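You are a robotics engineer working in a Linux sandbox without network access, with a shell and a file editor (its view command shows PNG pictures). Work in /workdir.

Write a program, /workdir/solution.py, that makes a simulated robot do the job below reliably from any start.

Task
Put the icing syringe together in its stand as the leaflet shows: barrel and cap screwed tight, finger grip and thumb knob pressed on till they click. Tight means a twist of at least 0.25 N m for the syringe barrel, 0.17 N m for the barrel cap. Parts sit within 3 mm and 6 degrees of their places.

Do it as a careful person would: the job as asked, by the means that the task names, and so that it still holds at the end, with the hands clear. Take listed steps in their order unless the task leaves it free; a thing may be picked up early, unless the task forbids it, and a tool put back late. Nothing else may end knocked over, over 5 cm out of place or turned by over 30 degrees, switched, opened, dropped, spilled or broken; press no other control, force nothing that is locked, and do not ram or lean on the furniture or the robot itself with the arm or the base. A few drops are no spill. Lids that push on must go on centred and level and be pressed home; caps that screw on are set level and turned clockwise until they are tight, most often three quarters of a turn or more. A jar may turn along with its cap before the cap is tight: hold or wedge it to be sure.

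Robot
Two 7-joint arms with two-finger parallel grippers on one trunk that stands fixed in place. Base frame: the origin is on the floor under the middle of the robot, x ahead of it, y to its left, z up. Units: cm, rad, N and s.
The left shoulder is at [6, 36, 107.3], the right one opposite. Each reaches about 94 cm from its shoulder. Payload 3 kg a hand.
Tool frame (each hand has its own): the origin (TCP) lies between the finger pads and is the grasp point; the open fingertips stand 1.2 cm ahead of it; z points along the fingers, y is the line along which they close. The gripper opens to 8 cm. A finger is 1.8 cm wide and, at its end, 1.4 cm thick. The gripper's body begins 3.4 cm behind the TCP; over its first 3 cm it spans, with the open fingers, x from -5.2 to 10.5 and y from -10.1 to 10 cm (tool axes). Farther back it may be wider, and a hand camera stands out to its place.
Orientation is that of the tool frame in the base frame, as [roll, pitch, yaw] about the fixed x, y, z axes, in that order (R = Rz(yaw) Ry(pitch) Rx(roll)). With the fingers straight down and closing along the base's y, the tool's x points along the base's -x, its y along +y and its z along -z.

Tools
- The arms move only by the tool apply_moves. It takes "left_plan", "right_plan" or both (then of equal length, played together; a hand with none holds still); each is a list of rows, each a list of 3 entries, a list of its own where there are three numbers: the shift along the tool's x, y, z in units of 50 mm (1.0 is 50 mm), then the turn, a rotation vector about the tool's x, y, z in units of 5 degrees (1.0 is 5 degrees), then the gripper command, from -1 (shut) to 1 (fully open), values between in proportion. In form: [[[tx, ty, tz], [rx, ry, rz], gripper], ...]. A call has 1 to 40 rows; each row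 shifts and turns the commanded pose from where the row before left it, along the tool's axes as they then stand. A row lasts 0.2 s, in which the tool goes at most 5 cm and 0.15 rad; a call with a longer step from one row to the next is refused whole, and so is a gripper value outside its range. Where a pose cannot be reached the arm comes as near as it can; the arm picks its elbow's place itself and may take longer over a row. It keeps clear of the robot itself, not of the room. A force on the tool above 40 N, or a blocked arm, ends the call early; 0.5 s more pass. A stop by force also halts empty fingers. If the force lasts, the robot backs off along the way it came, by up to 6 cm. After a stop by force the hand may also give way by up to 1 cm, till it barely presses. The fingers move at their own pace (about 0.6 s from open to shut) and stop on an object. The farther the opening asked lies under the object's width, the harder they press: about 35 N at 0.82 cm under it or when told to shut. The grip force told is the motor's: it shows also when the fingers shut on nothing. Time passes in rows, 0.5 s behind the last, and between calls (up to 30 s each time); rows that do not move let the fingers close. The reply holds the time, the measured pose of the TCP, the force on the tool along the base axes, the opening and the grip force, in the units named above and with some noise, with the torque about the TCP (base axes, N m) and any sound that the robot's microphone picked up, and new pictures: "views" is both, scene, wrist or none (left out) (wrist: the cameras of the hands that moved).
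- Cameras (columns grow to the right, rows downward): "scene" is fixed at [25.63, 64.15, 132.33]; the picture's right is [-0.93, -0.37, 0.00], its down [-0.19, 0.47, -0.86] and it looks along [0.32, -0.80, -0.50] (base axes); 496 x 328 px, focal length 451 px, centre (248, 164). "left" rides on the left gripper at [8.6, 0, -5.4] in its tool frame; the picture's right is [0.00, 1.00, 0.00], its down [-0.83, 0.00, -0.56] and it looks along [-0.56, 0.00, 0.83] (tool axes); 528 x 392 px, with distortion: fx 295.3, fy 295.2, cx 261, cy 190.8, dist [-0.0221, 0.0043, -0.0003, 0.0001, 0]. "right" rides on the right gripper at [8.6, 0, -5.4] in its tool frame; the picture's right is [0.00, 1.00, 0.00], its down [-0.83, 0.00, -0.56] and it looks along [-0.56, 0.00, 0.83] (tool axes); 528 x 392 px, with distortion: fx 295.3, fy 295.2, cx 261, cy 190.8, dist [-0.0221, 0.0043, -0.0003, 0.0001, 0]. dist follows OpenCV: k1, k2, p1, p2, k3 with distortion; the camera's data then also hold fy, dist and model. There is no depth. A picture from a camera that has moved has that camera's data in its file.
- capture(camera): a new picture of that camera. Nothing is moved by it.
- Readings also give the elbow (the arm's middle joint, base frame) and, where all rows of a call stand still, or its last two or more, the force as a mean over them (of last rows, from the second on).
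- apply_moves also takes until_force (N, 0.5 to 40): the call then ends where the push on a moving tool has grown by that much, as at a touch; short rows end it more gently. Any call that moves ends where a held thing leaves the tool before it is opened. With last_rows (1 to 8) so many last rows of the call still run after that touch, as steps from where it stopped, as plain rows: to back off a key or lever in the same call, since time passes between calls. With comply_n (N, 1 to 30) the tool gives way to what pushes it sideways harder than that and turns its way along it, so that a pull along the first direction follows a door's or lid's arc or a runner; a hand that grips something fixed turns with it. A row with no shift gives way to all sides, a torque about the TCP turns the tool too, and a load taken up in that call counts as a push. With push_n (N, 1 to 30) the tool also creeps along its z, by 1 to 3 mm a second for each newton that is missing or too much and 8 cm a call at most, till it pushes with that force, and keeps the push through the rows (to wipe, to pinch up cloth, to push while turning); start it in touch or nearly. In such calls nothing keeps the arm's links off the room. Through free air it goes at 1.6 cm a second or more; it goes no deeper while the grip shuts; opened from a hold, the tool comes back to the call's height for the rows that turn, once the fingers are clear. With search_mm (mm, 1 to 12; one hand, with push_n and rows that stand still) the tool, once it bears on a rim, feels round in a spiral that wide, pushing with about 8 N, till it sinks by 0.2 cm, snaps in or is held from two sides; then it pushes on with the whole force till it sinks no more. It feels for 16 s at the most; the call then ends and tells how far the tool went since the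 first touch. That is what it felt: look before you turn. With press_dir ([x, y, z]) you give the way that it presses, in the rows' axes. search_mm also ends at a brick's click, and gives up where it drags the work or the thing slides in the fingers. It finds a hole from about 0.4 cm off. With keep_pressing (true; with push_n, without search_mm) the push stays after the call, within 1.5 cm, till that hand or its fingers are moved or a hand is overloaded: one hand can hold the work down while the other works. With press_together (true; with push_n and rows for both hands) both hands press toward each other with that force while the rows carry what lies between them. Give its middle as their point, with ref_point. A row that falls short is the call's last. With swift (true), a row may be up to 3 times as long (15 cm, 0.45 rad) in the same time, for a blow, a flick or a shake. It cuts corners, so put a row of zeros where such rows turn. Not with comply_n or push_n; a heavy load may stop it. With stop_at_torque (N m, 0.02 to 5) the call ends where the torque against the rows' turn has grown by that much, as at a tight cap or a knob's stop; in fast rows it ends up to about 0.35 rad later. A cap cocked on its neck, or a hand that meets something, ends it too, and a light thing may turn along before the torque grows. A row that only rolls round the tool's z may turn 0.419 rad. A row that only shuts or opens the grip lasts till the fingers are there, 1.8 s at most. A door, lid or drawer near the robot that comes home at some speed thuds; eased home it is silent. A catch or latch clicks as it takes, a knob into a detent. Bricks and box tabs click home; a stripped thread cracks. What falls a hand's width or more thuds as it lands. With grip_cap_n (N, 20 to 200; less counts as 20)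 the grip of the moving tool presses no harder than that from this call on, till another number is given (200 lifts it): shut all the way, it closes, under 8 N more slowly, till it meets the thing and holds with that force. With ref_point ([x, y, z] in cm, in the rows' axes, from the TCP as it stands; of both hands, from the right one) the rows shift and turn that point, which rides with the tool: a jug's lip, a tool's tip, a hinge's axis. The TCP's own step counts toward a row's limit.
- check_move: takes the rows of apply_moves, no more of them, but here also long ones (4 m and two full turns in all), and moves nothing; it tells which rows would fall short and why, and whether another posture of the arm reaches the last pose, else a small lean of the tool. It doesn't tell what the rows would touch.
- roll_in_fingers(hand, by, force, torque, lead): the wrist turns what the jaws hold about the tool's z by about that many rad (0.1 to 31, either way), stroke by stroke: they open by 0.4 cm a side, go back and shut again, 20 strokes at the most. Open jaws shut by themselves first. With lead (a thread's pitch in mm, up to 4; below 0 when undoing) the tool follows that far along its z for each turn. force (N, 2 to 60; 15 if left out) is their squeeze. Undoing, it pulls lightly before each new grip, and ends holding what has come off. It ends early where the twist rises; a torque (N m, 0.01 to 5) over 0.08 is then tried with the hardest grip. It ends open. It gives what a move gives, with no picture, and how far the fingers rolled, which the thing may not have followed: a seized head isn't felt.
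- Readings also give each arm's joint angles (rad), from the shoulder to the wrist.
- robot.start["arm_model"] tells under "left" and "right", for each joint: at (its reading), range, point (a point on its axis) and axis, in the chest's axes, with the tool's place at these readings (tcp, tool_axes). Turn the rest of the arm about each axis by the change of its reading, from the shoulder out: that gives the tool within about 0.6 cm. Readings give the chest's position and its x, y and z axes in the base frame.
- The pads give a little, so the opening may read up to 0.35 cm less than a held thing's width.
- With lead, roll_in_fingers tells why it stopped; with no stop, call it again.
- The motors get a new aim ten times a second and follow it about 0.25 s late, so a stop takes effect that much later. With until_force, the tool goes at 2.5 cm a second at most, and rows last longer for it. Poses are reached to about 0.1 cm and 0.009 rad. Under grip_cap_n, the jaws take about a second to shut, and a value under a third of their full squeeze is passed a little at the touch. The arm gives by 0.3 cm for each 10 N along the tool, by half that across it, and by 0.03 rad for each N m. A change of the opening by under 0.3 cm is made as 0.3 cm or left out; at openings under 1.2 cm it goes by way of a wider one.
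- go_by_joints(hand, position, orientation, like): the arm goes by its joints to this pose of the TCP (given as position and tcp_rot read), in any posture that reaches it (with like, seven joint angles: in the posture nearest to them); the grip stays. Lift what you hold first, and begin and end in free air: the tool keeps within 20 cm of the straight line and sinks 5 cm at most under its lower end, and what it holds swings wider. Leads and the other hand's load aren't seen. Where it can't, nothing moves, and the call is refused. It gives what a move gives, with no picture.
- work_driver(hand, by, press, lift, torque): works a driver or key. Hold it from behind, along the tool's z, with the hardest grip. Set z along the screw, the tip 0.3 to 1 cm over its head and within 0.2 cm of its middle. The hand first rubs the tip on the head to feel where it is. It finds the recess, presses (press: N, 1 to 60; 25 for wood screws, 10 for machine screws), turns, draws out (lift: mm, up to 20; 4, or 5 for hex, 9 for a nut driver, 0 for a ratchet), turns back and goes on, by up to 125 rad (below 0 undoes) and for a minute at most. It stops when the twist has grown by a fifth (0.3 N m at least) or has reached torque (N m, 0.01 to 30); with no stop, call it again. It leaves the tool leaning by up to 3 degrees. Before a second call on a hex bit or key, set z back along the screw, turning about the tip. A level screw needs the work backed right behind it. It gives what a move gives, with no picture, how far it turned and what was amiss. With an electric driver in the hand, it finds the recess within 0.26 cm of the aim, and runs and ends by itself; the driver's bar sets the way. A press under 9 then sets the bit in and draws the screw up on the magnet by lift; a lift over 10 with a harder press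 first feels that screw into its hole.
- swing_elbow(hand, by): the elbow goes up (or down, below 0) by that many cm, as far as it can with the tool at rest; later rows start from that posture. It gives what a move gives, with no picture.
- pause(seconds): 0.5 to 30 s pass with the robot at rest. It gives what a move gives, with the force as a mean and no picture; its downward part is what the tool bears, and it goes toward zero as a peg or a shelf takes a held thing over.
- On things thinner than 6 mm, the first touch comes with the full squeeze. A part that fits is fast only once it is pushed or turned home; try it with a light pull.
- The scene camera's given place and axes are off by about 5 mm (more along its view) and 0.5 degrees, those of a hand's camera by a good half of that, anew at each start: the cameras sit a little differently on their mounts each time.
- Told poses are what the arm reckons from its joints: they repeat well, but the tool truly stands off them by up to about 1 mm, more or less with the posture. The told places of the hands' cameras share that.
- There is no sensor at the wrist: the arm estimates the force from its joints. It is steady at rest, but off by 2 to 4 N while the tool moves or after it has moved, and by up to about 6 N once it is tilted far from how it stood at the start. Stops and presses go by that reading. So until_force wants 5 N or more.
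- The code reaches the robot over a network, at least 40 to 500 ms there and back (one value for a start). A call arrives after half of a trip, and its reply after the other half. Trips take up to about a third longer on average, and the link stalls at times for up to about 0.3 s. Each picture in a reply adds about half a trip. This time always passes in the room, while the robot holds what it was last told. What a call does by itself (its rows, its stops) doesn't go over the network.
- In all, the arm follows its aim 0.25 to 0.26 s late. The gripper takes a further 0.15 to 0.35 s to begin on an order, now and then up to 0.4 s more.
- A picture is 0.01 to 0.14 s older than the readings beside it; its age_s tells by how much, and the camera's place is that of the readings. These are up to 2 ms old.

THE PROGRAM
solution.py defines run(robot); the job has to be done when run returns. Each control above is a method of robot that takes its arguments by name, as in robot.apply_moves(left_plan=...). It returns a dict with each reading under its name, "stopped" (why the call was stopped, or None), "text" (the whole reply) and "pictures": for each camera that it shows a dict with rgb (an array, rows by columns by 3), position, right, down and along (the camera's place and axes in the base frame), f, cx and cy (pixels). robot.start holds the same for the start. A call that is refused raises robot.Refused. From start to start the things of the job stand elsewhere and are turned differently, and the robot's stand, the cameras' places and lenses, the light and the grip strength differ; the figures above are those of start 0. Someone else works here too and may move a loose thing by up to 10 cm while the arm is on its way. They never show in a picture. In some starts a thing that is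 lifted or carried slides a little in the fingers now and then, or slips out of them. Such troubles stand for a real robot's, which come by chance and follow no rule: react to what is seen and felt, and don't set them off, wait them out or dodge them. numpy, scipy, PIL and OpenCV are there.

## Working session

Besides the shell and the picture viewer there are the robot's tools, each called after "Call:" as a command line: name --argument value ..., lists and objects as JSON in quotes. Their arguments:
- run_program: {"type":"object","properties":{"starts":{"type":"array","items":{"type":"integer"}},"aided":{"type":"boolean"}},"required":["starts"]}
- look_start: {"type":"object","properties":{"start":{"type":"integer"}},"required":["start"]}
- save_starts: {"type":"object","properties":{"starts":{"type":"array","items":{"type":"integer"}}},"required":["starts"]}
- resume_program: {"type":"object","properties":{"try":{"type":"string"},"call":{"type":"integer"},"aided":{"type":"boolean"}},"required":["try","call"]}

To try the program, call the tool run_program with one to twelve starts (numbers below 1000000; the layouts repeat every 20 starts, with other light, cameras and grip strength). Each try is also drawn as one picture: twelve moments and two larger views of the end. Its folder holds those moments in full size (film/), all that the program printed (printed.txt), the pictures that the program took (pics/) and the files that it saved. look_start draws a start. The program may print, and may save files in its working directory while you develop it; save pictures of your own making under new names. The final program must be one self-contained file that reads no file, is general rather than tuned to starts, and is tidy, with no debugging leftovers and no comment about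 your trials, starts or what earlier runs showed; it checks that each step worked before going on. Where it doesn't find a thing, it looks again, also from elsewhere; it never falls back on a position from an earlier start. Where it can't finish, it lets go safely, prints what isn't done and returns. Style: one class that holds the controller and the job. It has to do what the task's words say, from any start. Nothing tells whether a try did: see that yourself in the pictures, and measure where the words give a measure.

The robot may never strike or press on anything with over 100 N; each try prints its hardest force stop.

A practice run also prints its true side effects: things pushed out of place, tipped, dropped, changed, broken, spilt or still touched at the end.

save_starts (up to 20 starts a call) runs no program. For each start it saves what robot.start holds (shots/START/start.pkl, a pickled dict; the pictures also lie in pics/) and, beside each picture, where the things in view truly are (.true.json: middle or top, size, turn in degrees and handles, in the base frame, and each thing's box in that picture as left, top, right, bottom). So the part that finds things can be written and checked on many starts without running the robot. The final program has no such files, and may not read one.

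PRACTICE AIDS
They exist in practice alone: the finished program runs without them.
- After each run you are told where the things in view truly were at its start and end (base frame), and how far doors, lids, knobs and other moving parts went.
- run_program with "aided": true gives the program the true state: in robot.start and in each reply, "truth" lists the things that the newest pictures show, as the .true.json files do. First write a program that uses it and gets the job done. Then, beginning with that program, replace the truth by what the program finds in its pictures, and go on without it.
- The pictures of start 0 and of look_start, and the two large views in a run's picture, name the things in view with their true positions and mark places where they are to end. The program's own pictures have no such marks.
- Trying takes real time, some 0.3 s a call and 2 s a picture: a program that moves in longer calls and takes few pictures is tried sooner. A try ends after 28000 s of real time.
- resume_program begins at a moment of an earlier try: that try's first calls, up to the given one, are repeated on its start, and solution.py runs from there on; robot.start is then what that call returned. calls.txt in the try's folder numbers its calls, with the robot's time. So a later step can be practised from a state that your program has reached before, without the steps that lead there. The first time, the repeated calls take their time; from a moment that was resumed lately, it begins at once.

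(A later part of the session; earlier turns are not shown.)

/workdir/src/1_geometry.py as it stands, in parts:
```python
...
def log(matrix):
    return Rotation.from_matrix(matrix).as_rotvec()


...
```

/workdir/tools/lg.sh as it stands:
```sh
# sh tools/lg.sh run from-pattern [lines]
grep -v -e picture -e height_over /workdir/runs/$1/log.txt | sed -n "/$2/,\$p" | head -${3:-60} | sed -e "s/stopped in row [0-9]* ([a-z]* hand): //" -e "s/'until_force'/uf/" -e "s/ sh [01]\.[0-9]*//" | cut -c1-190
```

View /workdir/runs/023_start109/film.png

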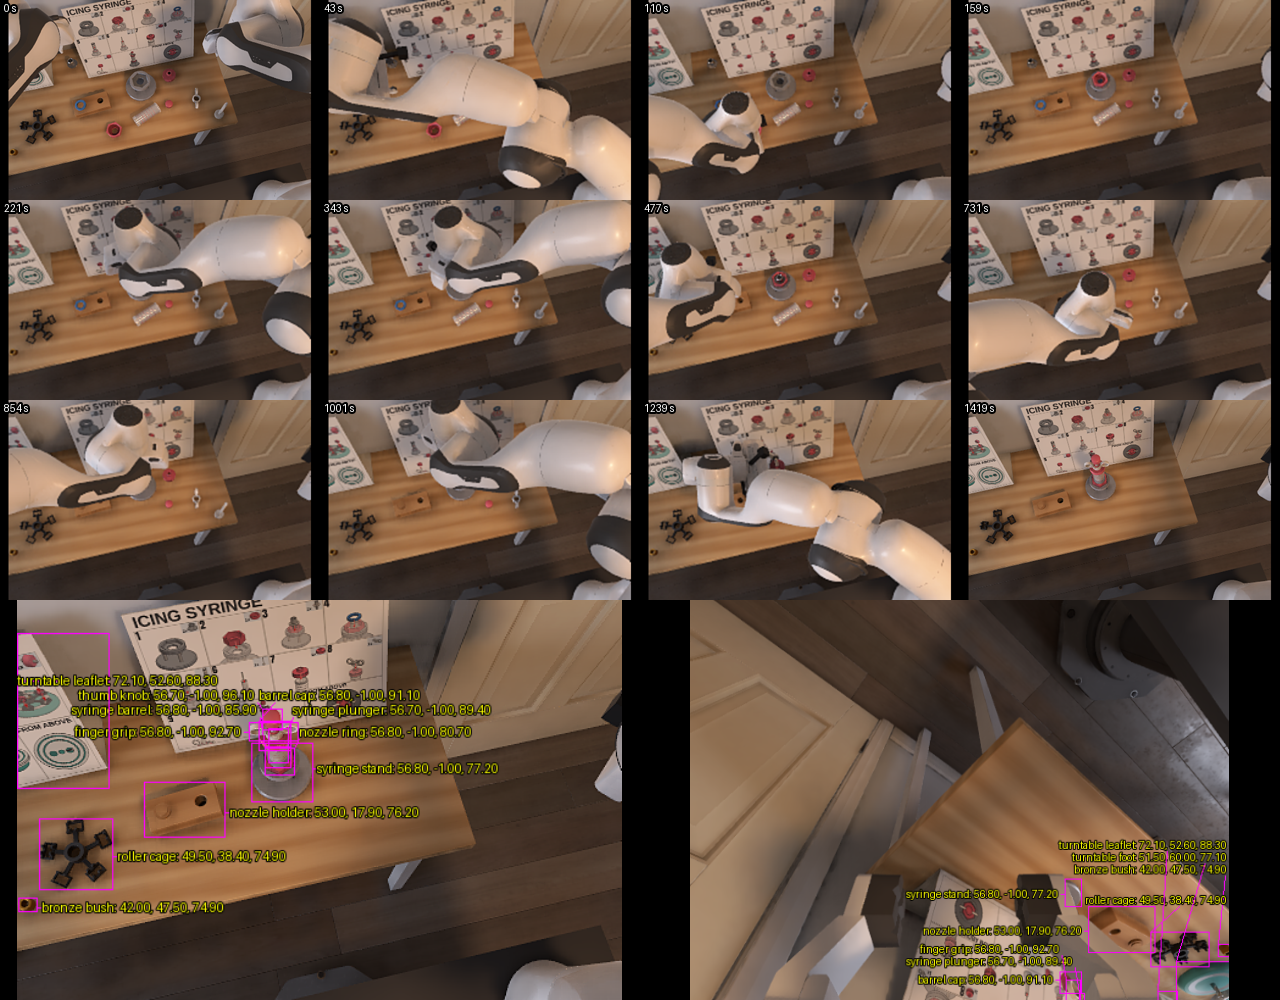

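```bash
cd /workdir && grep -v -e picture runs/023_start109/log.txt | sed -e "s/stopped in row [0-9]* ([a-z]* hand): //" -e "s/'until_force'/uf/" | cut -c1-190 | sed -n 1,175p
```

```text
> survey t0 cpu1 #0 right
 search True stand at [56.72, -1.03, 76.99] tilt 0.0 yaw 94.6 m 0.52 sh 1.00 | true [56.6, -1.1, 77.2] t0 y-86 (1.6s)
 search True ring at [41.82, 11.76, 74.81] tilt 0.0 yaw 66.8 m 0.52 sh 1.00 | true [41.8, 11.7, 75.1] t0 y126 (2.1s)
 search True cap at [58.71, -12.5, 75.07] tilt 0.0 yaw -1.0 m 0.59 sh 1.00 | true [58.6, -12.6, 75.4] t0 y-157 (2.9s)
 search True knob at [47.21, -9.8, 74.69] tilt 0.0 yaw -6.7 m 0.68 sh 1.00 | true [47.2, -9.8, 74.9] t0 y-176 (1.4s)
 search True ring at [41.82, 11.79, 75.34] tilt 0.0 yaw 126.1 m 0.60 sh 1.00 | true [41.8, 11.7, 75.1] t0 y126 (2.2s)
 search True cap at [58.68, -12.48, 75.62] tilt 0.0 yaw 3.4 m 0.61 sh 1.00 | true [58.6, -12.6, 75.4] t0 y-157 (3.1s)
 search True knob at [47.18, -9.72, 75.13] tilt 0.0 yaw 20.3 m 0.72 sh 1.00 | true [47.2, -9.8, 74.9] t0 y-176 (1.4s)
 search True barrel at [44.76, -0.78, 76.23] tilt 90.0 yaw 21.9 m 0.56 sh 1.00 | true [44.7, -0.8, 76.0] t90 y112 (2.1s)
 search True plunger at [39.24, -26.71, 80.92] tilt 0.0 yaw -8.1 m 0.64 sh 1.00 | true [39.2, -26.8, 80.7] t0 y-50 (1.8s)
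 search True grip at [47.02, -20.22, 75.55] tilt 0.0 yaw 166.6 m 0.74 sh 1.00 | true [47.0, -20.3, 75.3] t0 y-14 (1.8s)
 search True nozzle at [70.81, 22.89, 77.02] tilt 0.0 yaw 2.4 m 0.55 sh 1.00 | true [70.7, 22.8, 76.8] t0 y171 (3.0s)
 search True seal at [52.74, 21.66, 78.64] tilt 0.0 yaw 0.6 m 0.73 sh 1.00 | true [52.7, 21.6, 78.4] t0 y-86 (1.7s)
left [-0.26, 0.42, -0.32] [0.27, 0.4, 0.34]
right [-0.16, 0.32, -0.62] [0.16, 0.26, 0.19]
> mount ring t76 cpu30 #48 left
 > pick ring t76 cpu30 #48 left
  plan left kind 0 slant 0 op 6.2 cost 0.5 rest None (0.2s)
  track True ring at [41.84, 11.74, 75.32] tilt 0.0 yaw 125.9 m 0.63 sh 1.00 | true [41.8, 11.7, 75.1] t0 y126 (0.1s)
  #56 t109 {uf: 7} [41.83, 11.73, 76.68] F [0.9, 0.2, 0.8] op 6.19 0.1  
  #57 t110 {'grip_cap_n': 30} [41.81, 11.73, 76.69] F [0.8, 0.2, 1.0] op 4.94 27.5  
 > insert ring t112 cpu31 #58 left
  hold change [0.0, 0.0, 0.0] [0.0, 0.0, 0.0] m0 0.33 max 0.33 ring at [56.69, -1.0, 87.18] tilt 0.2 yaw 153.7 m 1.00 sh 0.00 | true [56.7, -1.0, 86.9] t0 y154
  search False stand at [56.64, -1.04, 77.56] tilt 0.0 yaw 93.7 m 0.47 sh 0.87 | true [56.6, -1.1, 77.2] t0 y-86 (0.6s)
  track True stand at [56.64, -1.04, 77.56] tilt 0.0 yaw 93.7 m 0.47 sh 0.87 | true [56.6, -1.1, 77.2] t0 y-86 (0.7s)
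  #67 t126 {uf: 8} [56.63, -1.07, 82.83] F [0.2, 0.4, -0.3] op 4.94 27.1 touch 
  height_over_seat 0.81 
  height_over_seat 0.81 
  !! insert RuntimeError('the ring did not go in')
> draw_back t126 cpu32 #67 left
> mount ring t127 cpu32 #68 left
 > insert ring t127 cpu32 #68 left
  hold change [0.0, 0.0, 0.0] [0.0, 0.0, 0.0] m0 0.44 max 0.44 ring at [56.71, -0.98, 86.99] tilt 0.3 yaw -146.4 m 1.00 sh 0.00 | true [56.7, -1.0, 86.8] t0 y-146
  track True stand at [56.59, -1.02, 77.56] tilt 0.0 yaw 93.8 m 0.51 sh 0.86 | true [56.6, -1.1, 77.2] t0 y-86 (0.1s)
  #77 t139 {uf: 8} [56.62, -1.05, 82.29] F [1.0, -0.4, 0.9] op 4.94 27.6 touch 
  height_over_seat 0.27 
  height_over_seat 0.27 
> confirm ring t142 cpu33 #79 left
 search False stand at [56.6, -1.06, 78.14] tilt 0.2 yaw 93.8 m 0.47 sh 1.00 | true [56.6, -1.1, 77.2] t0 y-86 (0.8s)
 track True stand at [56.6, -1.06, 78.14] tilt 0.2 yaw 93.8 m 0.47 sh 1.00 | true [56.6, -1.1, 77.2] t0 y-86 (0.9s)
 is_home True [0.03, -0.03, 0.28] ring at [56.63, -1.1, 80.93] tilt 0.3 yaw -146.1 m 0.51 sh 0.90 | true [56.7, -1.1, 80.7] t0 y-146
 is_home True [0.03, -0.03, 0.28] ring at [56.63, -1.1, 80.93] tilt 0.3 yaw -146.1 m 0.51 sh 0.90 | true [56.7, -1.1, 80.7] t0 y-146
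mounted ring ([56.7, -1.1, 80.7], 0, [79.6, 81.7])
> mount nozzle t148 cpu36 #85 left
 > pick nozzle t148 cpu36 #85 left
  plan right kind 0 slant 50 op 3.0 cost 5.9 rest None (1.6s)
  track True nozzle at [70.6, 22.9, 77.14] tilt 0.0 yaw 2.4 m 0.60 sh 1.00 | true [70.7, 22.8, 76.8] t0 y171 (0.0s)
  #97 t178 {uf: 7} [69.98, 22.9, 79.99] F [-0.6, 0.7, 2.3] op 2.98 0.1  
  #98 t180 {'grip_cap_n': 25} [70.0, 22.9, 80.0] F [-0.8, 0.8, 2.4] op 2.09 22.8  
 > insert nozzle t181 cpu38 #99 right
  hold change [0.16, -0.04, -0.17] [-0.2, 0.2, -0.2] m0 0.34 max 0.34 nozzle at [56.57, -0.94, 90.25] tilt 0.1 yaw 3.7 m 1.00 sh 0.00 | true [56.7, -1.0, 89.8] t0 y172
  search False stand at [56.58, -0.91, 78.25] tilt 0.1 yaw 92.1 m 0.47 sh 0.26 | true [56.6, -1.1, 77.2] t0 y-86 (0.5s)
  track True stand at [56.58, -0.91, 78.25] tilt 0.1 yaw 92.1 m 0.47 sh 0.26 | true [56.6, -1.1, 77.2] t0 y-86 (0.5s)
  #107 t200 {uf: 6} [56.08, -0.98, 83.23] F [-0.1, 0.3, 2.6] op 2.06 22.5 touch 
  height_over_seat 0.78 
  height_over_seat 0.78 
> confirm nozzle t204 cpu40 #109 right
 track True stand at [56.78, -1.02, 78.61] tilt 0.1 yaw 93.9 m 0.60 sh 1.00 | true [56.6, -1.1, 77.2] t0 y-86 (0.1s)
 is_home True [0.04, 0.07, 0.31] nozzle at [56.82, -0.94, 80.14] tilt 0.2 yaw 12.9 m 0.67 sh 0.78 | true [56.7, -1.0, 79.8] t0 y170
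 is_home False [0.04, 0.07, 0.31] nozzle at [56.82, -0.94, 80.14] tilt 0.2 yaw 12.9 m 0.67 sh 0.78 | true [56.7, -1.0, 79.8] t0 y170
> press_with_tips nozzle t213 cpu40 #115 right
 track True stand at [56.76, -1.02, 78.62] tilt 0.2 yaw 94.0 m 0.59 sh 1.00 | true [56.6, -1.1, 77.2] t0 y-86 (0.1s)
 #125 t228 {uf: 8} [56.78, -0.95, 83.98] F [0.5, 0.5, 2.5] op 1.18 0.1 touch 
 #126 t230 {uf: 28} [56.81, -0.96, 83.98] F [0.4, 1.9, 3.8] op 1.18 0.1 touch 
 #127 t232 {uf: 34} [56.88, -0.97, 83.99] F [-0.4, 0.1, 3.6] op 1.18 0.5 touch 
> confirm nozzle t234 cpu40 #128 right
 track True stand at [56.77, -1.0, 78.63] tilt 0.3 yaw 93.9 m 0.59 sh 1.00 | true [56.6, -1.1, 77.2] t0 y-86 (0.1s)
 is_home True [0.04, 0.07, 0.33] nozzle at [56.82, -0.93, 80.15] tilt 0.3 yaw -4.1 m 0.67 sh 0.78 | true [56.7, -1.0, 79.8] t0 y169
 is_home False [0.04, 0.07, 0.33] nozzle at [56.82, -0.93, 80.15] tilt 0.3 yaw -4.1 m 0.67 sh 0.78 | true [56.7, -1.0, 79.8] t0 y169
!! assemble RuntimeError('the nozzle sits too high')
> draw_back t241 cpu41 #134 right
> confirm nozzle t245 cpu41 #135 right
 track True stand at [56.78, -1.04, 78.63] tilt 0.3 yaw 93.9 m 0.57 sh 1.00 | true [56.6, -1.1, 77.2] t0 y-86 (0.1s)
 is_home True [0.04, 0.09, 0.34] nozzle at [56.83, -0.94, 80.17] tilt 1.6 yaw 1.5 m 0.59 sh 0.78 | true [56.7, -1.0, 79.8] t0 y169
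 is_home False [0.04, 0.09, 0.34] nozzle at [56.83, -0.94, 80.17] tilt 1.6 yaw 1.5 m 0.59 sh 0.78 | true [56.7, -1.0, 79.8] t0 y169
> press_with_tips nozzle t252 cpu41 #141 right
 track True stand at [56.75, -1.01, 78.62] tilt 0.3 yaw 94.1 m 0.56 sh 1.00 | true [56.6, -1.1, 77.2] t0 y-86 (0.1s)
 #151 t267 {uf: 8} [56.83, -0.97, 84.0] F [1.0, 0.2, 2.7] op 1.18 0.1 touch 
 #152 t269 {uf: 28} [56.83, -0.96, 84.0] F [1.3, 1.3, 4.7] op 1.18 0.0 touch 
 #153 t271 {uf: 34} [56.97, -0.95, 84.0] F [-0.3, 0.3, 5.4] op 1.2 0.8 touch 
> confirm nozzle t273 cpu42 #154 right
 track True stand at [56.78, -1.0, 78.63] tilt 0.4 yaw 94.2 m 0.60 sh 1.00 | true [56.6, -1.1, 77.2] t0 y-86 (0.1s)
 is_home True [0.04, 0.04, 0.32] nozzle at [56.83, -0.95, 80.14] tilt 0.6 yaw 10.1 m 0.66 sh 0.77 | true [56.7, -1.0, 79.8] t0 y169
 is_home False [0.04, 0.04, 0.32] nozzle at [56.83, -0.95, 80.14] tilt 0.6 yaw 10.1 m 0.66 sh 0.77 | true [56.7, -1.0, 79.8] t0 y169
!! assemble RuntimeError('the nozzle sits too high')
> draw_back t280 cpu42 #160 right
> confirm nozzle t284 cpu42 #161 right
 track True stand at [56.68, -1.03, 78.64] tilt 0.4 yaw 94.2 m 0.57 sh 1.00 | true [56.6, -1.1, 77.2] t0 y-86 (0.1s)
 is_home True [0.08, 0.09, 0.31] nozzle at [56.77, -0.94, 80.14] tilt 0.8 yaw 8.9 m 0.55 sh 0.84 | true [56.7, -1.0, 79.8] t0 y169
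 is_home False [0.08, 0.09, 0.31] nozzle at [56.77, -0.94, 80.14] tilt 0.8 yaw 8.9 m 0.55 sh 0.84 | true [56.7, -1.0, 79.8] t0 y169
> press_with_tips nozzle t290 cpu43 #167 right
 track True stand at [56.69, -0.96, 78.6] tilt 0.4 yaw 94.0 m 0.54 sh 1.00 | true [56.6, -1.1, 77.2] t0 y-86 (0.1s)
 #177 t306 {uf: 8} [56.78, -0.88, 84.01] F [-1.1, 0.6, 2.8] op 1.18 0.1 touch 
 #178 t308 {uf: 28} [56.76, -0.89, 84.01] F [0.9, 0.2, 4.2] op 1.18 0.0 touch 
 #179 t310 {uf: 34} [56.83, -0.88, 84.01] F [-0.9, 0.4, 6.1] op 1.2 0.2 the force on the tool passed its limit at 42 N (the readings are from after the stop); th 
> confirm nozzle t312 cpu43 #180 right
 track True stand at [56.7, -0.98, 78.62] tilt 0.4 yaw 94.2 m 0.55 sh 1.00 | true [56.6, -1.1, 77.2] t0 y-86 (0.1s)
 is_home True [0.05, 0.03, 0.32] nozzle at [56.76, -0.94, 80.15] tilt 1.0 yaw 19.9 m 0.53 sh 0.78 | true [56.7, -1.0, 79.8] t0 y169
 is_home False [0.05, 0.03, 0.32] nozzle at [56.76, -0.94, 80.15] tilt 1.0 yaw 19.9 m 0.53 sh 0.78 | true [56.7, -1.0, 79.8] t0 y169
!! assemble RuntimeError('the nozzle sits too high')
> draw_back t321 cpu45 #186 right
> confirm nozzle t325 cpu45 #187 right
 track True stand at [56.7, -0.95, 78.61] tilt 0.3 yaw 93.9 m 0.56 sh 1.00 | true [56.6, -1.1, 77.2] t0 y-86 (0.1s)
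 is_home True [0.06, 0.0, 0.3] nozzle at [56.77, -0.95, 80.12] tilt 0.9 yaw 4.5 m 0.57 sh 0.78 | true [56.7, -1.0, 79.8] t0 y169
 is_home False [0.06, 0.0, 0.3] nozzle at [56.77, -0.95, 80.12] tilt 0.9 yaw 4.5 m 0.57 sh 0.78 | true [56.7, -1.0, 79.8] t0 y169
> press_with_tips nozzle t334 cpu45 #193 right
 track True stand at [56.74, -0.93, 78.62] tilt 0.3 yaw 93.8 m 0.58 sh 1.00 | true [56.6, -1.1, 77.2] t0 y-86 (0.1s)
 #203 t360 {uf: 8} [56.8, -0.93, 84.01] F [-0.2, 0.9, 2.7] op 1.18 0.0 touch 
 #204 t362 {uf: 28} [56.75, -0.95, 84.01] F [-0.3, 1.0, 4.9] op 1.18 0.2 touch 
 #205 t364 {uf: 34} [56.92, -0.87, 84.02] F [-2.2, -0.4, 5.6] op 1.2 0.2 the force on the tool passed its limit at 43 N (the readings are from after the stop); th 
> confirm nozzle t366 cpu46 #206 right
 track True stand at [56.7, -0.98, 78.61] tilt 0.3 yaw 94.3 m 0.53 sh 1.00 | true [56.6, -1.1, 77.2] t0 y-86 (0.1s)
 is_home True [0.09, 0.07, 0.3] nozzle at [56.8, -0.91, 80.13] tilt 1.1 yaw -6.1 m 0.54 sh 0.79 | true [56.7, -1.0, 79.8] t0 y169
 is_home False [0.09, 0.07, 0.3] nozzle at [56.8, -0.91, 80.13] tilt 1.1 yaw -6.1 m 0.54 sh 0.79 | true [56.7, -1.0, 79.8] t0 y169
!! assemble RuntimeError('the nozzle sits too high')
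> draw_back t374 cpu48 #212 right
> confirm nozzle t379 cpu48 #213 right
 track True stand at [56.71, -0.96, 78.58] tilt 0.3 yaw 93.9 m 0.53 sh 1.00 | true [56.6, -1.1, 77.2] t0 y-86 (0.1s)
 is_home True [0.12, 0.05, 0.25] nozzle at [56.84, -0.91, 80.08] tilt 1.1 yaw -3.0 m 0.56 sh 0.78 | true [56.7, -1.0, 79.8] t0 y169
 is_home True [0.12, 0.05, 0.25] nozzle at [56.84, -0.91, 80.08] tilt 1.1 yaw -3.0 m 0.56 sh 0.78 | true [56.7, -1.0, 79.8] t0 y169
mounted nozzle ([56.7, -1.0, 79.8], 0, [77.0, 82.7])
> mount seal t389 cpu48 #219 right
 > pick seal t389 cpu48 #219 right
  plan left kind 0 slant 0 op 5.2 cost 1.5 rest None (0.2s)
  track True seal at [52.73, 21.6, 78.66] tilt 0.0 yaw 0.6 m 0.60 sh 1.00 | true [52.7, 21.6, 78.4] t0 y-86 (0.1s)
  #229 t407 {uf: 7} [52.74, 21.6, 79.83] F [1.3, 0.0, 1.7] op 5.14 0.1  
  #230 t410 {'grip_cap_n': 20} [52.74, 21.61, 79.79] F [1.0, 0.1, 2.2] op 3.79 7.9  
  #231 t411 {} [52.73, 21.6, 81.12] F [-0.2, 0.4, -1.0] op 3.6 0.0 the held thing left the tool; the commanded pose is now the measured one 
  !! send RuntimeError('the seal slipped out of the fingers')
> draw_back t411 cpu49 #231 left
> mount seal t413 cpu49 #232 left
 > find seal t413 cpu49 #232 left
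  search True seal at [52.78, 21.61, 78.51] tilt 0.0 yaw -0.5 m 0.71 sh 1.00 | true [52.8, 21.6, 78.4] t0 y-82 (1.0s)
 is_home False [-3.94, 22.56, -2.09] seal at [52.78, 21.61, 78.51] tilt 0.0 yaw -0.5 m 0.71 sh 1.00 | true [52.8, 21.6, 78.4] t0 y-82
 > pick seal t430 cpu50 #241 left
  plan left kind 0 slant 0 op 5.2 cost 3.2 rest None (0.2s)
  track True seal at [52.82, 21.58, 78.63] tilt 0.0 yaw -0.5 m 0.60 sh 1.00 | true [52.8, 21.6, 78.4] t0 y-82 (0.1s)
  #250 t448 {uf: 7} [52.78, 21.58, 79.75] F [1.0, 1.2, 0.8] op 5.16 0.0  
  #251 t450 {'grip_cap_n': 20} [52.77, 21.59, 79.76] F [0.8, 1.1, 0.5] op 3.53 1.9  
  !! close_on RuntimeError('the fingers did not close on the part')
> draw_back t452 cpu50 #252 left
> mount seal t454 cpu50 #253 left
 is_home False [-3.9, 22.53, -1.97] seal at [52.82, 21.58, 78.63] tilt 0.0 yaw -0.5 m 0.60 sh 1.00 | true [52.7, 21.5, 78.4] t0 y-87
 > pick seal t454 cpu50 #253 left
  plan left kind 0 slant 0 op 5.2 cost 1.6 rest None (0.2s)
  track True seal at [52.75, 21.51, 78.64] tilt 0.0 yaw -0.5 m 0.62 sh 1.00 | true [52.7, 21.5, 78.4] t0 y-87 (0.1s)
  #261 t466 {uf: 7} [52.73, 21.51, 79.73] F [0.7, 0.6, 2.4] op 5.14 0.1  
  #262 t468 {'grip_cap_n': 20} [52.72, 21.38, 79.74] F [0.7, 0.6, 1.7] op 3.48 2.7  
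  !! close_on RuntimeError('the fingers did not close on the part')
> draw_back t470 cpu51 #263 left
> mount seal t472 cpu51 #264 left
 is_home False [-3.97, 22.46, -1.96] seal at [52.75, 21.51, 78.64] tilt 0.0 yaw -0.5 m 0.62 sh 1.00 | true [52.7, 21.4, 78.4] t0 y-84
 > pick seal t472 cpu51 #264 left
  plan left kind 0 slant 0 op 5.2 cost 1.9 rest None (0.3s)
  track True seal at [52.75, 21.38, 78.65] tilt 0.0 yaw -0.5 m 0.60 sh 1.00 | true [52.7, 21.4, 78.4] t0 y-84 (0.1s)
  #274 t488 {uf: 7} [52.84, 21.36, 79.74] F [0.7, 0.4, -0.6] op 5.18 0.0  
  #275 t489 {'grip_cap_n': 20} [52.81, 21.39, 79.68] F [0.4, -0.2, -0.2] op 3.6 2.4  
  !! close_on RuntimeError('the fingers did not close on the part')
> draw_back t491 cpu51 #276 left
> mount seal t493 cpu51 #277 left
 is_home False [-3.97, 22.34, -1.95] seal at [52.75, 21.38, 78.65] tilt 0.0 yaw -0.5 m 0.60 sh 1.00 | true [52.8, 21.4, 78.4] t0 y-83
 > pick seal t493 cpu51 #277 left
  plan right kind 0 slant 0 op 5.2 cost 2.2 rest None (0.3s)
  track True seal at [52.85, 21.48, 78.63] tilt 0.0 yaw -0.5 m 0.67 sh 1.00 | true [52.8, 21.4, 78.4] t0 y-83 (0.0s)
  #288 t514 {uf: 7} [52.84, 21.49, 79.81] F [0.4, 0.6, 2.1] op 5.18 0.1  
  #289 t516 {'grip_cap_n': 20} [52.83, 21.49, 79.79] F [0.4, 0.4, 1.9] op 3.6 2.2  
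  !! close_on RuntimeError('the fingers did not close on the part')
> draw_back t518 cpu52 #290 right
> mount seal t520 cpu52 #291 right
 is_home False [-3.87, 22.43, -1.97] seal at [52.85, 21.48, 78.63] tilt 0.0 yaw -0.5 m 0.67 sh 1.00 | true [52.8, 21.4, 78.4] t0 y-84
 > pick seal t520 cpu52 #291 right
  plan right kind 0 slant 0 op 5.2 cost 2.2 rest None (0.3s)
  track True seal at [52.81, 21.56, 78.65] tilt 0.0 yaw -0.5 m 0.63 sh 1.00 | true [52.8, 21.4, 78.4] t0 y-84 (0.0s)
  #301 t536 {uf: 7} [52.79, 21.58, 79.81] F [0.5, 1.1, 2.3] op 5.18 0.1  
  #302 t538 {'grip_cap_n': 20} [52.78, 21.56, 79.77] F [0.6, 1.6, 1.4] op 3.6 2.3 the held thing left the tool; the commanded pose is now the measured one 
```

```bash
cd /workdir && cat > tools/lg.sh <<'EOF'
# sh tools/lg.sh run from-pattern [lines]
grep -v -e picture /workdir/runs/$1/log.txt | uniq | sed -n "/$2/,\$p" | head -${3:-60} | sed -e "s/stopped in row [0-9]* ([a-z]* hand): //" -e "s/'until_force'/uf/" -e "s/ sh [01]\.[0-9]*//" -e "s/np.float64(\([0-9]*\)\.[0-9]*)/\1/g" -e "s/ ([0-9.]*s)//" -e "s/, / /g" | cut -c1-170
EOF
sh tools/lg.sh 023_start109 "#302" 75; echo; sh tools/lg.sh 023_start109 "mount cap" 32
```

```text
  #302 t538 {'grip_cap_n': 20} [52.78 21.56 79.77] F [0.6 1.6 1.4] op 3.6 2.3 the held thing left the tool; the commanded pose is now the measured one 
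  !! close_on RuntimeError('the fingers did not close on the part')
> draw_back t539 cpu52 #303 right
> mount seal t542 cpu52 #304 right
 is_home False [-3.91 22.51 -1.95] seal at [52.81 21.56 78.65] tilt 0.0 yaw -0.5 m 0.63 | true [52.8 21.5 78.4] t0 y-86
 > pick seal t542 cpu52 #304 right
  plan right kind 0 slant 0 op 5.2 cost 1.9 rest None
  track True seal at [52.79 21.63 78.58] tilt 0.0 yaw -0.5 m 0.70 | true [52.8 21.5 78.4] t0 y-86
  #312 t553 {uf: 7} [52.78 21.63 79.72] F [-0.5 1.1 2.2] op 5.11 0.1  
  #313 t555 {'grip_cap_n': 20} [52.78 21.61 79.72] F [-0.3 0.9 2.4] op 3.72 4.4  
 > insert seal t557 cpu53 #314 right
  hold change [0.0 0.0 0.0] [0.0 0.0 -0.0] m0 0.55 max 0.55 seal at [56.76 -0.93 88.46] tilt 0.2 yaw 33.7 m 1.00 | true [56.7 -1.0 88.3] t0 y-52
  track True stand at [56.68 -1.0 78.64] tilt 0.3 yaw 94.3 m 0.54 | true [56.6 -1.1 77.2] t0 y-86
  #322 t568 {uf: 24} [56.84 -0.98 83.0] F [2.1 1.2 2.9] op 3.89 14.8 touch 
  height_over_seat 1.26 
> confirm seal t572 cpu54 #324 right
 track True stand at [56.78 -1.01 78.61] tilt 0.1 yaw 93.9 m 0.49 | true [56.6 -1.1 77.2] t0 y-86
 is_home True [-0.08 -0.02 1.78] seal at [56.71 -1.04 82.38] tilt 3.9 yaw 88.4 m 0.71 | true [56.6 -1.1 82.2] t4 y-53
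 is_home False [-0.08 -0.02 1.78] seal at [56.71 -1.04 82.38] tilt 3.9 yaw 88.4 m 0.71 | true [56.6 -1.1 82.2] t4 y-53
> press_with_tips seal t581 cpu55 #330 right
 track True stand at [56.66 -0.99 78.59] tilt 0.1 yaw 94.1 m 0.51 | true [56.6 -1.1 77.2] t0 y-86
 #342 t600 {uf: 8} [56.74 -1.01 83.74] F [0.0 1.0 2.7] op 2.28 0.5 touch 
 #343 t603 {uf: 28} [56.79 -0.9 83.41] F [0.9 1.7 3.2] op 2.28 0.2 touch 
 #344 t605 {uf: 34} [56.85 -0.94 83.24] F [0.1 0.7 2.2] op 2.28 0.0 touch 
> confirm seal t606 cpu56 #345 right
 track True stand at [56.72 -1.03 78.58] tilt 0.1 yaw 94.2 m 0.56 | true [56.6 -1.1 77.2] t0 y-86
 is_home True [0.1 0.06 1.31] seal at [56.82 -0.97 81.91] tilt 4.9 yaw 85.1 m 0.68 | true [56.7 -1.0 81.7] t1 y-53
mounted seal ([56.7 -1.0 81.7] 1 [81.3 82.0])
> mount barrel t613 cpu57 #351 right
 > pick barrel t613 cpu57 #351 right
  plan left kind 0 slant 90 op 5.1 cost 0.8 rest 0
  search False barrel at [44.79 -0.83 76.26] tilt 90.0 yaw 22.0 m 0.43 | true [44.7 -0.8 76.0] t90 y112
  track True barrel at [44.79 -0.83 76.26] tilt 90.0 yaw 22.0 m 0.43 | true [44.7 -0.8 76.0] t90 y112
  #361 t634 {uf: 7} [43.52 2.39 76.79] F [1.4 -0.2 0.7] op 5.09 0.0  
  #362 t635 {'grip_cap_n': 32} [43.53 2.41 76.78] F [1.0 0.1 1.0] op 3.89 30.4  
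 > set_down 0 t637 cpu60 #363 left
  hold change [0.04 0.02 -0.25] [-0.0 -0.5 0.1] m0 0.41 max 0.41 barrel at [41.84 -0.16 82.1] tilt 0.5 yaw -30.3 m 1.00 | true [42.0 0.3 82.0] t1 y-120
  #371 t654 {uf: 5} [41.88 -0.25 82.5] F [0.8 3.0 -0.3] op 3.89 30.3 touch 
 is_home False [-14.72 1.03 -6.87] barrel at [42.0 0.0 79.0] tilt 0.0 yaw -30.0 m 1.00 | true [42.2 0.4 79.0] t0 y-119
 > pick barrel t657 cpu61 #373 left
  plan left kind 0 slant 0 op 5.1 cost 0.0 rest None
  search True barrel at [51.03 -33.51 75.98] tilt 90.0 yaw 90.0 m 0.44 | true [42.2 0.4 79.0] t0 y-119
  track False barrel at [51.03 -33.51 75.98] tilt 90.0 yaw -90.0 m 0.44 | true [42.2 0.4 79.0] t0 y-119
  plan right kind 0 slant 60 op 5.1 cost 0.7 rest 0
  search False barrel at [51.09 -33.56 75.94] tilt 90.0 yaw -88.2 m 0.08 | true [42.2 0.4 79.0] t0 y-119
  > find barrel t682 cpu65 #387 right
   search True barrel at [39.28 -0.44 75.97] tilt 90.0 yaw -79.8 m 0.51 | true [42.2 0.4 79.0] t0 y-119
  track False barrel at [39.28 -0.44 75.97] tilt 90.0 yaw -79.8 m 0.51 | true [42.2 0.4 79.0] t0 y-119
  plan right kind 0 slant 90 op 5.1 cost 0.3 rest 0
  search True barrel at [42.67 0.79 79.06] tilt 0.0 yaw 10.2 m 0.44 | true [42.2 0.4 79.0] t0 y-119
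  track False barrel at [42.67 0.79 79.06] tilt 0.0 yaw -79.8 m 0.44 | true [42.2 0.4 79.0] t0 y-119
  plan left kind 0 slant 0 op 5.1 cost 0.3 rest None
  search True barrel at [42.15 0.49 79.15] tilt 0.0 yaw 6.1 m 0.42 | true [42.2 0.4 79.0] t0 y-119
  track True barrel at [42.15 0.49 79.15] tilt 0.0 yaw -79.8 m 0.42 | true [42.2 0.4 79.0] t0 y-119
  #412 t731 {uf: 7} [42.08 0.53 83.19] F [0.4 0.4 0.7] op 5.09 0.0  
  #413 t732 {'grip_cap_n': 32} [42.09 0.52 83.21] F [0.2 0.4 0.8] op 3.96 32.0  
 > insert barrel t734 cpu72 #414 left
  hold change [0.0 0.0 0.0] [0.0 0.0 0.0] m0 0.38 max 0.38 barrel at [56.7 -1.04 90.15] tilt 0.1 yaw -85.3 m 1.00 | true [56.7 -1.0 90.1] t0 y-125
  track True stand at [56.55 -1.05 78.59] tilt 0.2 yaw 93.9 m 0.53 | true [56.6 -1.1 77.2] t0 y-86
  #423 t748 {uf: 6} [56.53 -1.02 91.17] F [1.0 -0.1 1.0] op 3.96 31.8 touch 
  height_over_seat 1.24 
  #424 t751 {'push_n': 27} [56.67 -1.12 90.83] F [-4.3 4.1 26.3] op 3.96 32.1  
> screw_barrel t751 cpu74 #424 left
 #425 t753 {'push_n': 14} [56.65 -1.13 90.83] F [-1.2 2.2 15.3] op 3.96 32.0  
 #426 t757 {'push_n': 14} [56.63 -1.13 90.68] F [2.1 0.3 11.0] op 3.96 31.9  
 twist 0.02 {'barrel': 0 'cap': 0}
 #432 t768 {'grip_cap_n': 32} [56.64 -1.08 90.4] F [1.4 1.2 0.2] op 3.96 32.1  
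 #433 t770 {'push_n': 14} [56.7 -1.12 90.41] F [-2.5 4.0 13.8] op 3.96 31.7  
 #434 t774 {'push_n': 14} [56.61 -1.11 90.2] F [-3.4 3.8 13.3] op 3.96 31.8  
 twist 0.05 {'barrel': 184 'cap': 0}
 #441 t787 {'grip_cap_n': 32} [56.69 -1.09 90.25] F [1.1 0.1 0.1] op 3.91 32.0  
 #442 t789 {'push_n': 14} [56.74 -1.1 90.25] F [-3.1 3.3 13.2] op 3.91 31.8  
 #443 t793 {'push_n': 14} [56.64 -1.17 90.08] F [-3.0 4.4 12.7] op 3.89 31.8  
 twist 0.07 {'barrel': 434 'cap': 0}
 #449 t804 {'grip_cap_n': 32} [56.65 -1.2 90.05] F [0.8 -0.1 0.1] op 3.89 31.9  

> mount cap t941 cpu82 #530 left
 > pick cap t941 cpu82 #530 left
  plan right kind 0 slant 0 op 3.2 cost 1.8 rest None
  track True cap at [58.72 -12.45 75.58] tilt 0.0 yaw 3.4 m 0.64 | true [58.6 -12.6 75.4] t0 y-157
  #541 t966 {uf: 7} [58.78 -12.44 77.56] F [0.9 0.9 1.9] op 3.19 0.1  
  #542 t968 {'grip_cap_n': 200} [58.76 -12.44 77.55] F [1.0 0.9 2.0] op 1.87 40.3  
 > insert cap t970 cpu82 #543 right
  hold change [0.0 0.0 0.0] [0.0 0.0 -0.0] m0 0.50 max 0.51 cap at [56.83 -1.18 100.05] tilt 0.2 yaw 162.0 m 1.00 | true [56.8 -1.2 99.9] t0 y1
  track True stand at [56.79 -1.08 85.29] tilt 0.2 yaw 86.9 m 0.55 | true [56.7 -1.1 77.2] t0 y-93
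  rod_tip [56.84 -0.99] 
  #551 t984 {uf: 6} [56.84 -0.92 94.23] F [-0.8 0.6 2.7] op 1.87 39.6 touch 
  height_over_seat 1.19 
  !! insert RuntimeError('the cap did not go in')
> draw_back t984 cpu83 #551 right
> mount cap t986 cpu83 #552 right
 > insert cap t986 cpu83 #552 right
  hold change [0.0 0.0 0.0] [0.0 0.0 -0.0] m0 0.49 max 0.49 cap at [56.8 -1.09 103.13] tilt 0.1 yaw 176.6 m 1.00 | true [56.8 -1.1 103.0] t1 y16
  track True stand at [56.83 -1.06 85.22] tilt 0.3 yaw 86.9 m 0.50 | true [56.7 -1.1 77.2] t0 y-93
  rod_tip [56.86 -0.95] 
  #560 t1001 {uf: 6} [56.82 -0.95 94.2] F [-0.1 0.6 3.2] op 1.87 40.1 touch 
  height_over_seat 1.16 
  #561 t1018 {'push_n': 10 'search_mm': 3} [56.95 -1.02 93.94] F [-1.5 1.5 8.0] op 1.87 39.7  
  height_over_seat 0.9 
  #562 t1020 {uf: 6} [56.95 -1.05 93.95] F [0.1 2.4 1.9] op 1.87 40.2 touch 
  height_over_seat 0.91 
> screw_cap t1020 cpu84 #562 right
 #563 t1022 {'push_n': 7} [56.96 -1.1 93.91] F [-0.5 2.1 6.9] op 1.87 40.0  
 #564 t1026 {'push_n': 7} [56.92 -1.15 93.75] F [-0.3 0.3 6.3] op 1.87 40.3  
 twist 0.02 {'barrel': 980 'cap': 0}
 #570 t1036 {'grip_cap_n': 200} [56.98 -1.15 93.62] F [0.1 1.8 1.7] op 1.87 40.0  
 #571 t1038 {'push_n': 7} [57.01 -1.12 93.6] F [-1.1 1.9 7.4] op 1.87 40.1  
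 #572 t1043 {'push_n': 7} [56.95 -1.16 93.39] F [-0.2 1.1 5.4] op 1.87 40.3  
```

```bash
cd /workdir && sh tools/lg.sh 023_start107 "mount ring" 100 | grep -v -e '> mount' -e 'draw_back'; echo; sh tools/lg.sh 023_start107 "mount grip" 24
```

```text
 > pick ring t64 cpu30 #48 left
  plan right kind 0 slant 0 op 6.2 cost 1.2 rest None
  track True ring at [39.36 18.14 75.11] tilt 0.0 yaw 86.8 m 0.67 | true [39.4 18.3 75.1] t0 y147
  #58 t100 {uf: 7} [39.39 18.12 76.45] F [3.1 0.0 0.5] op 6.2 0.0  
  #59 t102 {'grip_cap_n': 30} [39.38 18.11 76.44] F [3.1 -0.1 0.5] op 4.95 26.6  
 > insert ring t103 cpu30 #60 right
  hold change [0.0 0.0 0.0] [0.0 0.0 0.0] m0 0.44 max 0.44 ring at [49.99 6.76 84.08] tilt 0.1 yaw 88.8 m 1.00 | true [50.1 6.9 84.1] t0 y149
  track True stand at [50.0 6.8 77.32] tilt 0.0 yaw 88.8 m 0.57 | true [50.0 6.9 77.2] t0 y-91
  #69 t114 {uf: 8} [49.98 6.81 82.65] F [2.2 -0.8 0.3] op 4.95 25.9 touch 
  height_over_seat 0.67 
  !! insert RuntimeError('the ring did not go in')
 > insert ring t116 cpu31 #70 right
  hold change [0.0 0.0 0.0] [0.0 0.0 0.0] m0 0.45 max 0.45 ring at [50.01 6.83 86.99] tilt 0.3 yaw 89.1 m 1.00 | true [50.1 7.0 87.0] t0 y149
  track True stand at [49.96 6.79 77.29] tilt 0.1 yaw 89.1 m 0.58 | true [50.0 6.9 77.2] t0 y-91
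  #78 t127 {uf: 8} [49.95 6.79 82.05] F [1.4 -1.2 -0.9] op 4.95 26.0 touch 
  height_over_seat 0.07 
> confirm ring t130 cpu32 #80 right
 track True stand at [49.99 6.8 77.89] tilt 0.1 yaw 89.1 m 0.63 | true [50.0 6.9 77.2] t0 y-91
 is_home True [0.01 -0.0 0.04] ring at [50.01 6.79 80.69] tilt 0.7 yaw 89.1 m 0.73 | true [50.1 6.9 80.7] t0 y149
mounted ring ([50.1 6.9 80.7] 0 [79.6 81.7])
 > pick nozzle t134 cpu33 #86 right
  plan left kind 0 slant 73 op 3.0 cost 5.5 rest None
  search False nozzle at [54.33 15.44 75.68] tilt 63.7 yaw 7.4 m 0.46 | true [54.4 15.6 75.7] t63 y115
  track True nozzle at [54.33 15.44 75.68] tilt 63.7 yaw 4.2 m 0.46 | true [54.4 15.6 75.7] t63 y115
  #96 t153 {uf: 7} [54.32 13.39 77.6] F [-1.0 -0.8 2.3] op 2.95 0.0  
  #97 t155 {'grip_cap_n': 25} [54.31 13.39 77.51] F [-0.4 -0.6 1.5] op 2.08 25.9  
 > insert nozzle t156 cpu36 #98 left
  > set_down 64 t156 cpu37 #98 left
   hold change [0.0 0.0 0.0] [-0.0 0.0 -0.0] m0 0.35 max 0.35 nozzle at [49.94 -7.01 78.71] tilt 63.8 yaw 41.5 m 1.00 | true [50.1 -6.9 78.6] t63 y122
   #106 t165 {uf: 5} [51.61 -8.34 77.48] F [-1.1 -0.9 0.4] op 2.05 25.6 touch 
  !! insert RuntimeError('this hand cannot put the nozzle in')
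 is_home False [0.0 -13.8 -4.14] nozzle at [50.0 -7.0 75.68] tilt 64.0 yaw 41.7 m 1.00 | true [49.9 -6.9 75.7] t63 y125
 > pick nozzle t170 cpu37 #109 left
  plan left kind 0 slant 30 op 3.3 cost 3.2 rest None
  track True nozzle at [49.8 -7.02 75.43] tilt 65.2 yaw 41.0 m 0.49 | true [49.9 -6.9 75.7] t63 y125
  #117 t183 {uf: 7} [51.75 -8.87 77.02] F [0.2 0.3 -0.4] op 3.25 0.1  
  #118 t185 {'grip_cap_n': 25} [51.68 -8.77 77.0] F [0.8 0.6 -1.2] op 2.0 21.5  
 > insert nozzle t186 cpu38 #119 left
  hold change [0.0 0.0 0.0] [-0.0 0.0 0.0] m0 0.41 max 0.41 nozzle at [49.95 6.84 90.01] tilt 0.2 yaw -60.8 m 1.00 | true [50.1 7.1 89.9] t3 y41
  track True stand at [50.02 6.82 77.85] tilt 0.1 yaw 88.9 m 0.61 | true [50.0 6.9 77.2] t0 y-91
  #128 t200 {uf: 6} [50.11 7.06 83.27] F [-2.0 -2.5 2.8] op 2.0 21.6 touch 
  height_over_seat 0.46 
> confirm nozzle t202 cpu39 #130 left
 track True stand at [49.97 6.78 78.29] tilt 0.2 yaw 89.1 m 0.62 | true [50.0 6.9 77.2] t0 y-91
 is_home True [0.06 0.03 0.01] nozzle at [50.04 6.82 79.83] tilt 0.5 yaw -68.6 m 0.60 | true [50.1 7.0 79.8] t0 y42
mounted nozzle ([50.1 7.0 79.8] 0 [77.0 82.7])
 > pick seal t208 cpu39 #136 left
  plan left kind 0 slant 0 op 5.2 cost 3.0 rest None
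  track True seal at [52.06 29.2 78.42] tilt 0.0 yaw 2.5 m 0.73 | true [52.1 29.3 78.4] t0 y-97
  #144 t220 {uf: 7} [52.07 29.17 79.5] F [-0.8 -0.5 0.3] op 5.2 0.1  
  #145 t221 {'grip_cap_n': 20} [52.07 29.17 79.51] F [-1.0 -0.5 0.5] op 3.83 14.5  
 > insert seal t223 cpu40 #146 left
  hold change [0.0 0.0 0.0] [0.0 0.0 -0.0] m0 0.36 max 0.36 seal at [49.94 6.72 85.54] tilt 0.3 yaw -1.5 m 1.00 | true [50.0 6.8 85.5] t1 y-101
  track True stand at [50.0 6.78 78.33] tilt 0.3 yaw 89.0 m 0.60 | true [50.0 6.9 77.2] t0 y-91
  #154 t233 {uf: 24} [50.06 6.77 82.96] F [-0.3 -0.9 0.2] op 3.85 15.3 touch 
  height_over_seat 1.27 
> confirm seal t236 cpu40 #156 left
 track True stand at [49.98 6.79 78.37] tilt 0.4 yaw 89.0 m 0.56 | true [50.0 6.9 77.2] t0 y-91
 is_home True [0.02 0.03 1.28] seal at [50.01 6.83 81.88] tilt 2.0 yaw 98.8 m 0.71 | true [50.1 6.9 81.9] t1 y-100
mounted seal ([50.1 6.9 81.9] 1 [81.5 82.2])
 > pick barrel t243 cpu42 #162 left
  plan left kind 0 slant 45 op 5.1 cost 0.9 rest 0
  track False barrel at [38.73 -14.15 75.83] tilt 90.0 yaw -63.7 m 0.58 | true [38.8 -14.0 76.0] t90 y26
  plan left kind 0 slant 90 op 5.1 cost 0.2 rest 0
  track True barrel at [38.72 -14.15 75.98] tilt 90.0 yaw -63.6 m 0.49 | true [38.8 -14.0 76.0] t90 y26
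  #176 t265 {uf: 7} [41.89 -12.64 76.56] F [-0.9 -1.1 0.3] op 5.15 0.1  
  #177 t266 {'grip_cap_n': 32} [41.89 -12.63 76.57] F [-0.8 -1.2 0.3] op 3.9 28.7  
 > set_down 0 t267 cpu43 #178 left
  hold change [0.0 0.0 0.0] [0.0 0.0 0.0] m0 0.44 max 0.44 barrel at [48.02 -7.93 82.03] tilt 0.3 yaw -70.0 m 1.00 | true [48.0 -7.9 82.1] t1 y-160
  #186 t278 {uf: 5} [47.39 -8.31 82.46] F [-0.2 2.8 5.2] op 3.9 28.7 touch 
 is_home False [-1.99 -14.81 -6.87] barrel at [48.0 -8.0 79.0] tilt 0.0 yaw -70.0 m 1.00 | true [48.0 -7.9 79.0] t0 y-160
 > pick barrel t281 cpu44 #188 left
  plan left kind 0 slant 0 op 5.1 cost 0.0 rest None
  track True barrel at [47.87 -7.98 78.99] tilt 0.0 yaw -70.0 m 0.48 | true [48.0 -7.9 79.0] t0 y-160
  #196 t294 {uf: 7} [47.9 -7.97 83.02] F [-0.5 1.0 0.0] op 5.1 0.0  
  #197 t296 {'grip_cap_n': 32} [47.91 -7.95 82.99] F [-0.6 1.0 0.1] op 4.0 26.2  
 > insert barrel t298 cpu45 #198 left
  hold change [0.0 0.0 0.0] [0.0 0.0 0.0] m0 0.46 max 0.46 barrel at [49.94 6.73 90.2] tilt 0.3 yaw 13.7 m 1.00 | true [50.0 6.8 90.2] t0 y-76
  track True stand at [49.99 6.79 78.41] tilt 0.4 yaw 89.1 m 0.64 | true [50.0 6.9 77.2] t0 y-91
  #208 t309 {uf: 6} [49.88 6.8 91.13] F [-0.8 -0.5 0.2] op 4.0 26.4 touch 
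  height_over_seat 1.26 
  #209 t312 {'push_n': 27} [49.98 6.83 90.57] F [-3.0 4.5 27.9] op 4.0 26.5  
> screw_barrel t312 cpu46 #209 left
 #210 t314 {'push_n': 14} [49.98 6.82 90.57] F [-1.6 0.9 14.9] op 4.0 26.6  
 #211 t317 {'push_n': 14} [49.99 6.78 90.41] F [0.3 -0.7 12.6] op 4.0 26.4  
 twist 0.02 {'barrel': 0 'cap': 0}
 #217 t328 {'grip_cap_n': 32} [49.99 6.77 90.48] F [-0.7 -0.8 -0.3] op 3.98 26.0  
 #218 t329 {'push_n': 14} [50.0 6.79 90.46] F [-2.9 1.0 13.1] op 3.98 26.5  
 #219 t334 {'push_n': 14} [49.99 6.76 90.29] F [-2.0 1.9 13.2] op 3.98 26.3  
 twist 0.0 {'barrel': 179 'cap': 0}
 #225 t344 {'grip_cap_n': 32} [49.92 6.74 90.26] F [-1.4 -0.3 0.1] op 3.98 26.8  
 #226 t345 {'push_n': 14} [50.01 6.7 90.26] F [-5.9 2.9 15.7] op 3.98 27.4  

> mount grip t653 cpu56 #419 left
 > pick grip t653 cpu56 #419 left
  plan right kind 0 slant 0 op 4.2 cost 1.7 rest None
  track True grip at [39.26 30.92 75.38] tilt 0.0 yaw 148.8 m 0.78 | true [39.3 31.0 75.3] t0 y-31
  #430 t669 {uf: 7} [39.25 30.9 75.76] F [0.5 -0.8 0.7] op 4.2 0.0  
  #431 t671 {'grip_cap_n': 200} [39.24 30.9 75.77] F [0.6 -0.8 0.7] op 2.88 44.1  
 > insert grip t672 cpu57 #432 right
  hold change [0.0 0.0 0.0] [0.0 0.0 0.0] m0 0.44 max 0.44 grip at [50.26 6.91 99.99] tilt 0.4 yaw 76.2 m 1.00 | true [50.4 6.9 100.0] t0 y-104
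  track True stand at [50.33 6.92 85.1] tilt 0.0 yaw 74.7 m 0.64 | true [50.4 7.0 77.2] t0 y-104
  #441 t685 {uf: 6} [50.37 6.97 94.08] F [2.6 1.2 -1.3] op 2.88 43.9 touch 
  height_over_seat 1.08 
  !! insert RuntimeError('the grip did not go in')
> draw_back t685 cpu57 #441 right
> mount grip t687 cpu57 #442 right
 > insert grip t687 cpu57 #442 right
  hold change [0.0 0.0 0.0] [0.0 0.0 0.0] m0 0.52 max 0.57 grip at [50.38 6.89 102.99] tilt 0.2 yaw 74.0 m 1.00 | true [50.4 7.0 103.0] t1 y-106
  track True stand at [50.3 6.95 85.14] tilt 0.0 yaw 74.9 m 0.69 | true [50.4 7.0 77.2] t0 y-104
  #450 t699 {uf: 6} [50.31 6.99 93.22] F [1.2 -1.1 2.0] op 2.88 43.9 touch 
  height_over_seat 0.22 
  #451 t701 {uf: 28} [50.37 6.99 93.08] F [0.4 -0.4 0.9] op 2.88 43.6 touch ['heard: snap']
> confirm grip t704 cpu58 #453 right
 track True stand at [50.3 6.92 85.13] tilt 0.0 yaw 75.0 m 0.68 | true [50.4 7.0 77.2] t0 y-104
 is_home True [0.0 0.01 0.06] grip at [50.3 6.93 92.68] tilt 0.2 yaw 75.0 m 0.74 | true [50.4 7.0 92.7] t0 y-105
mounted grip ([50.4 7.0 92.7] 0 [91.3 94.0])
```

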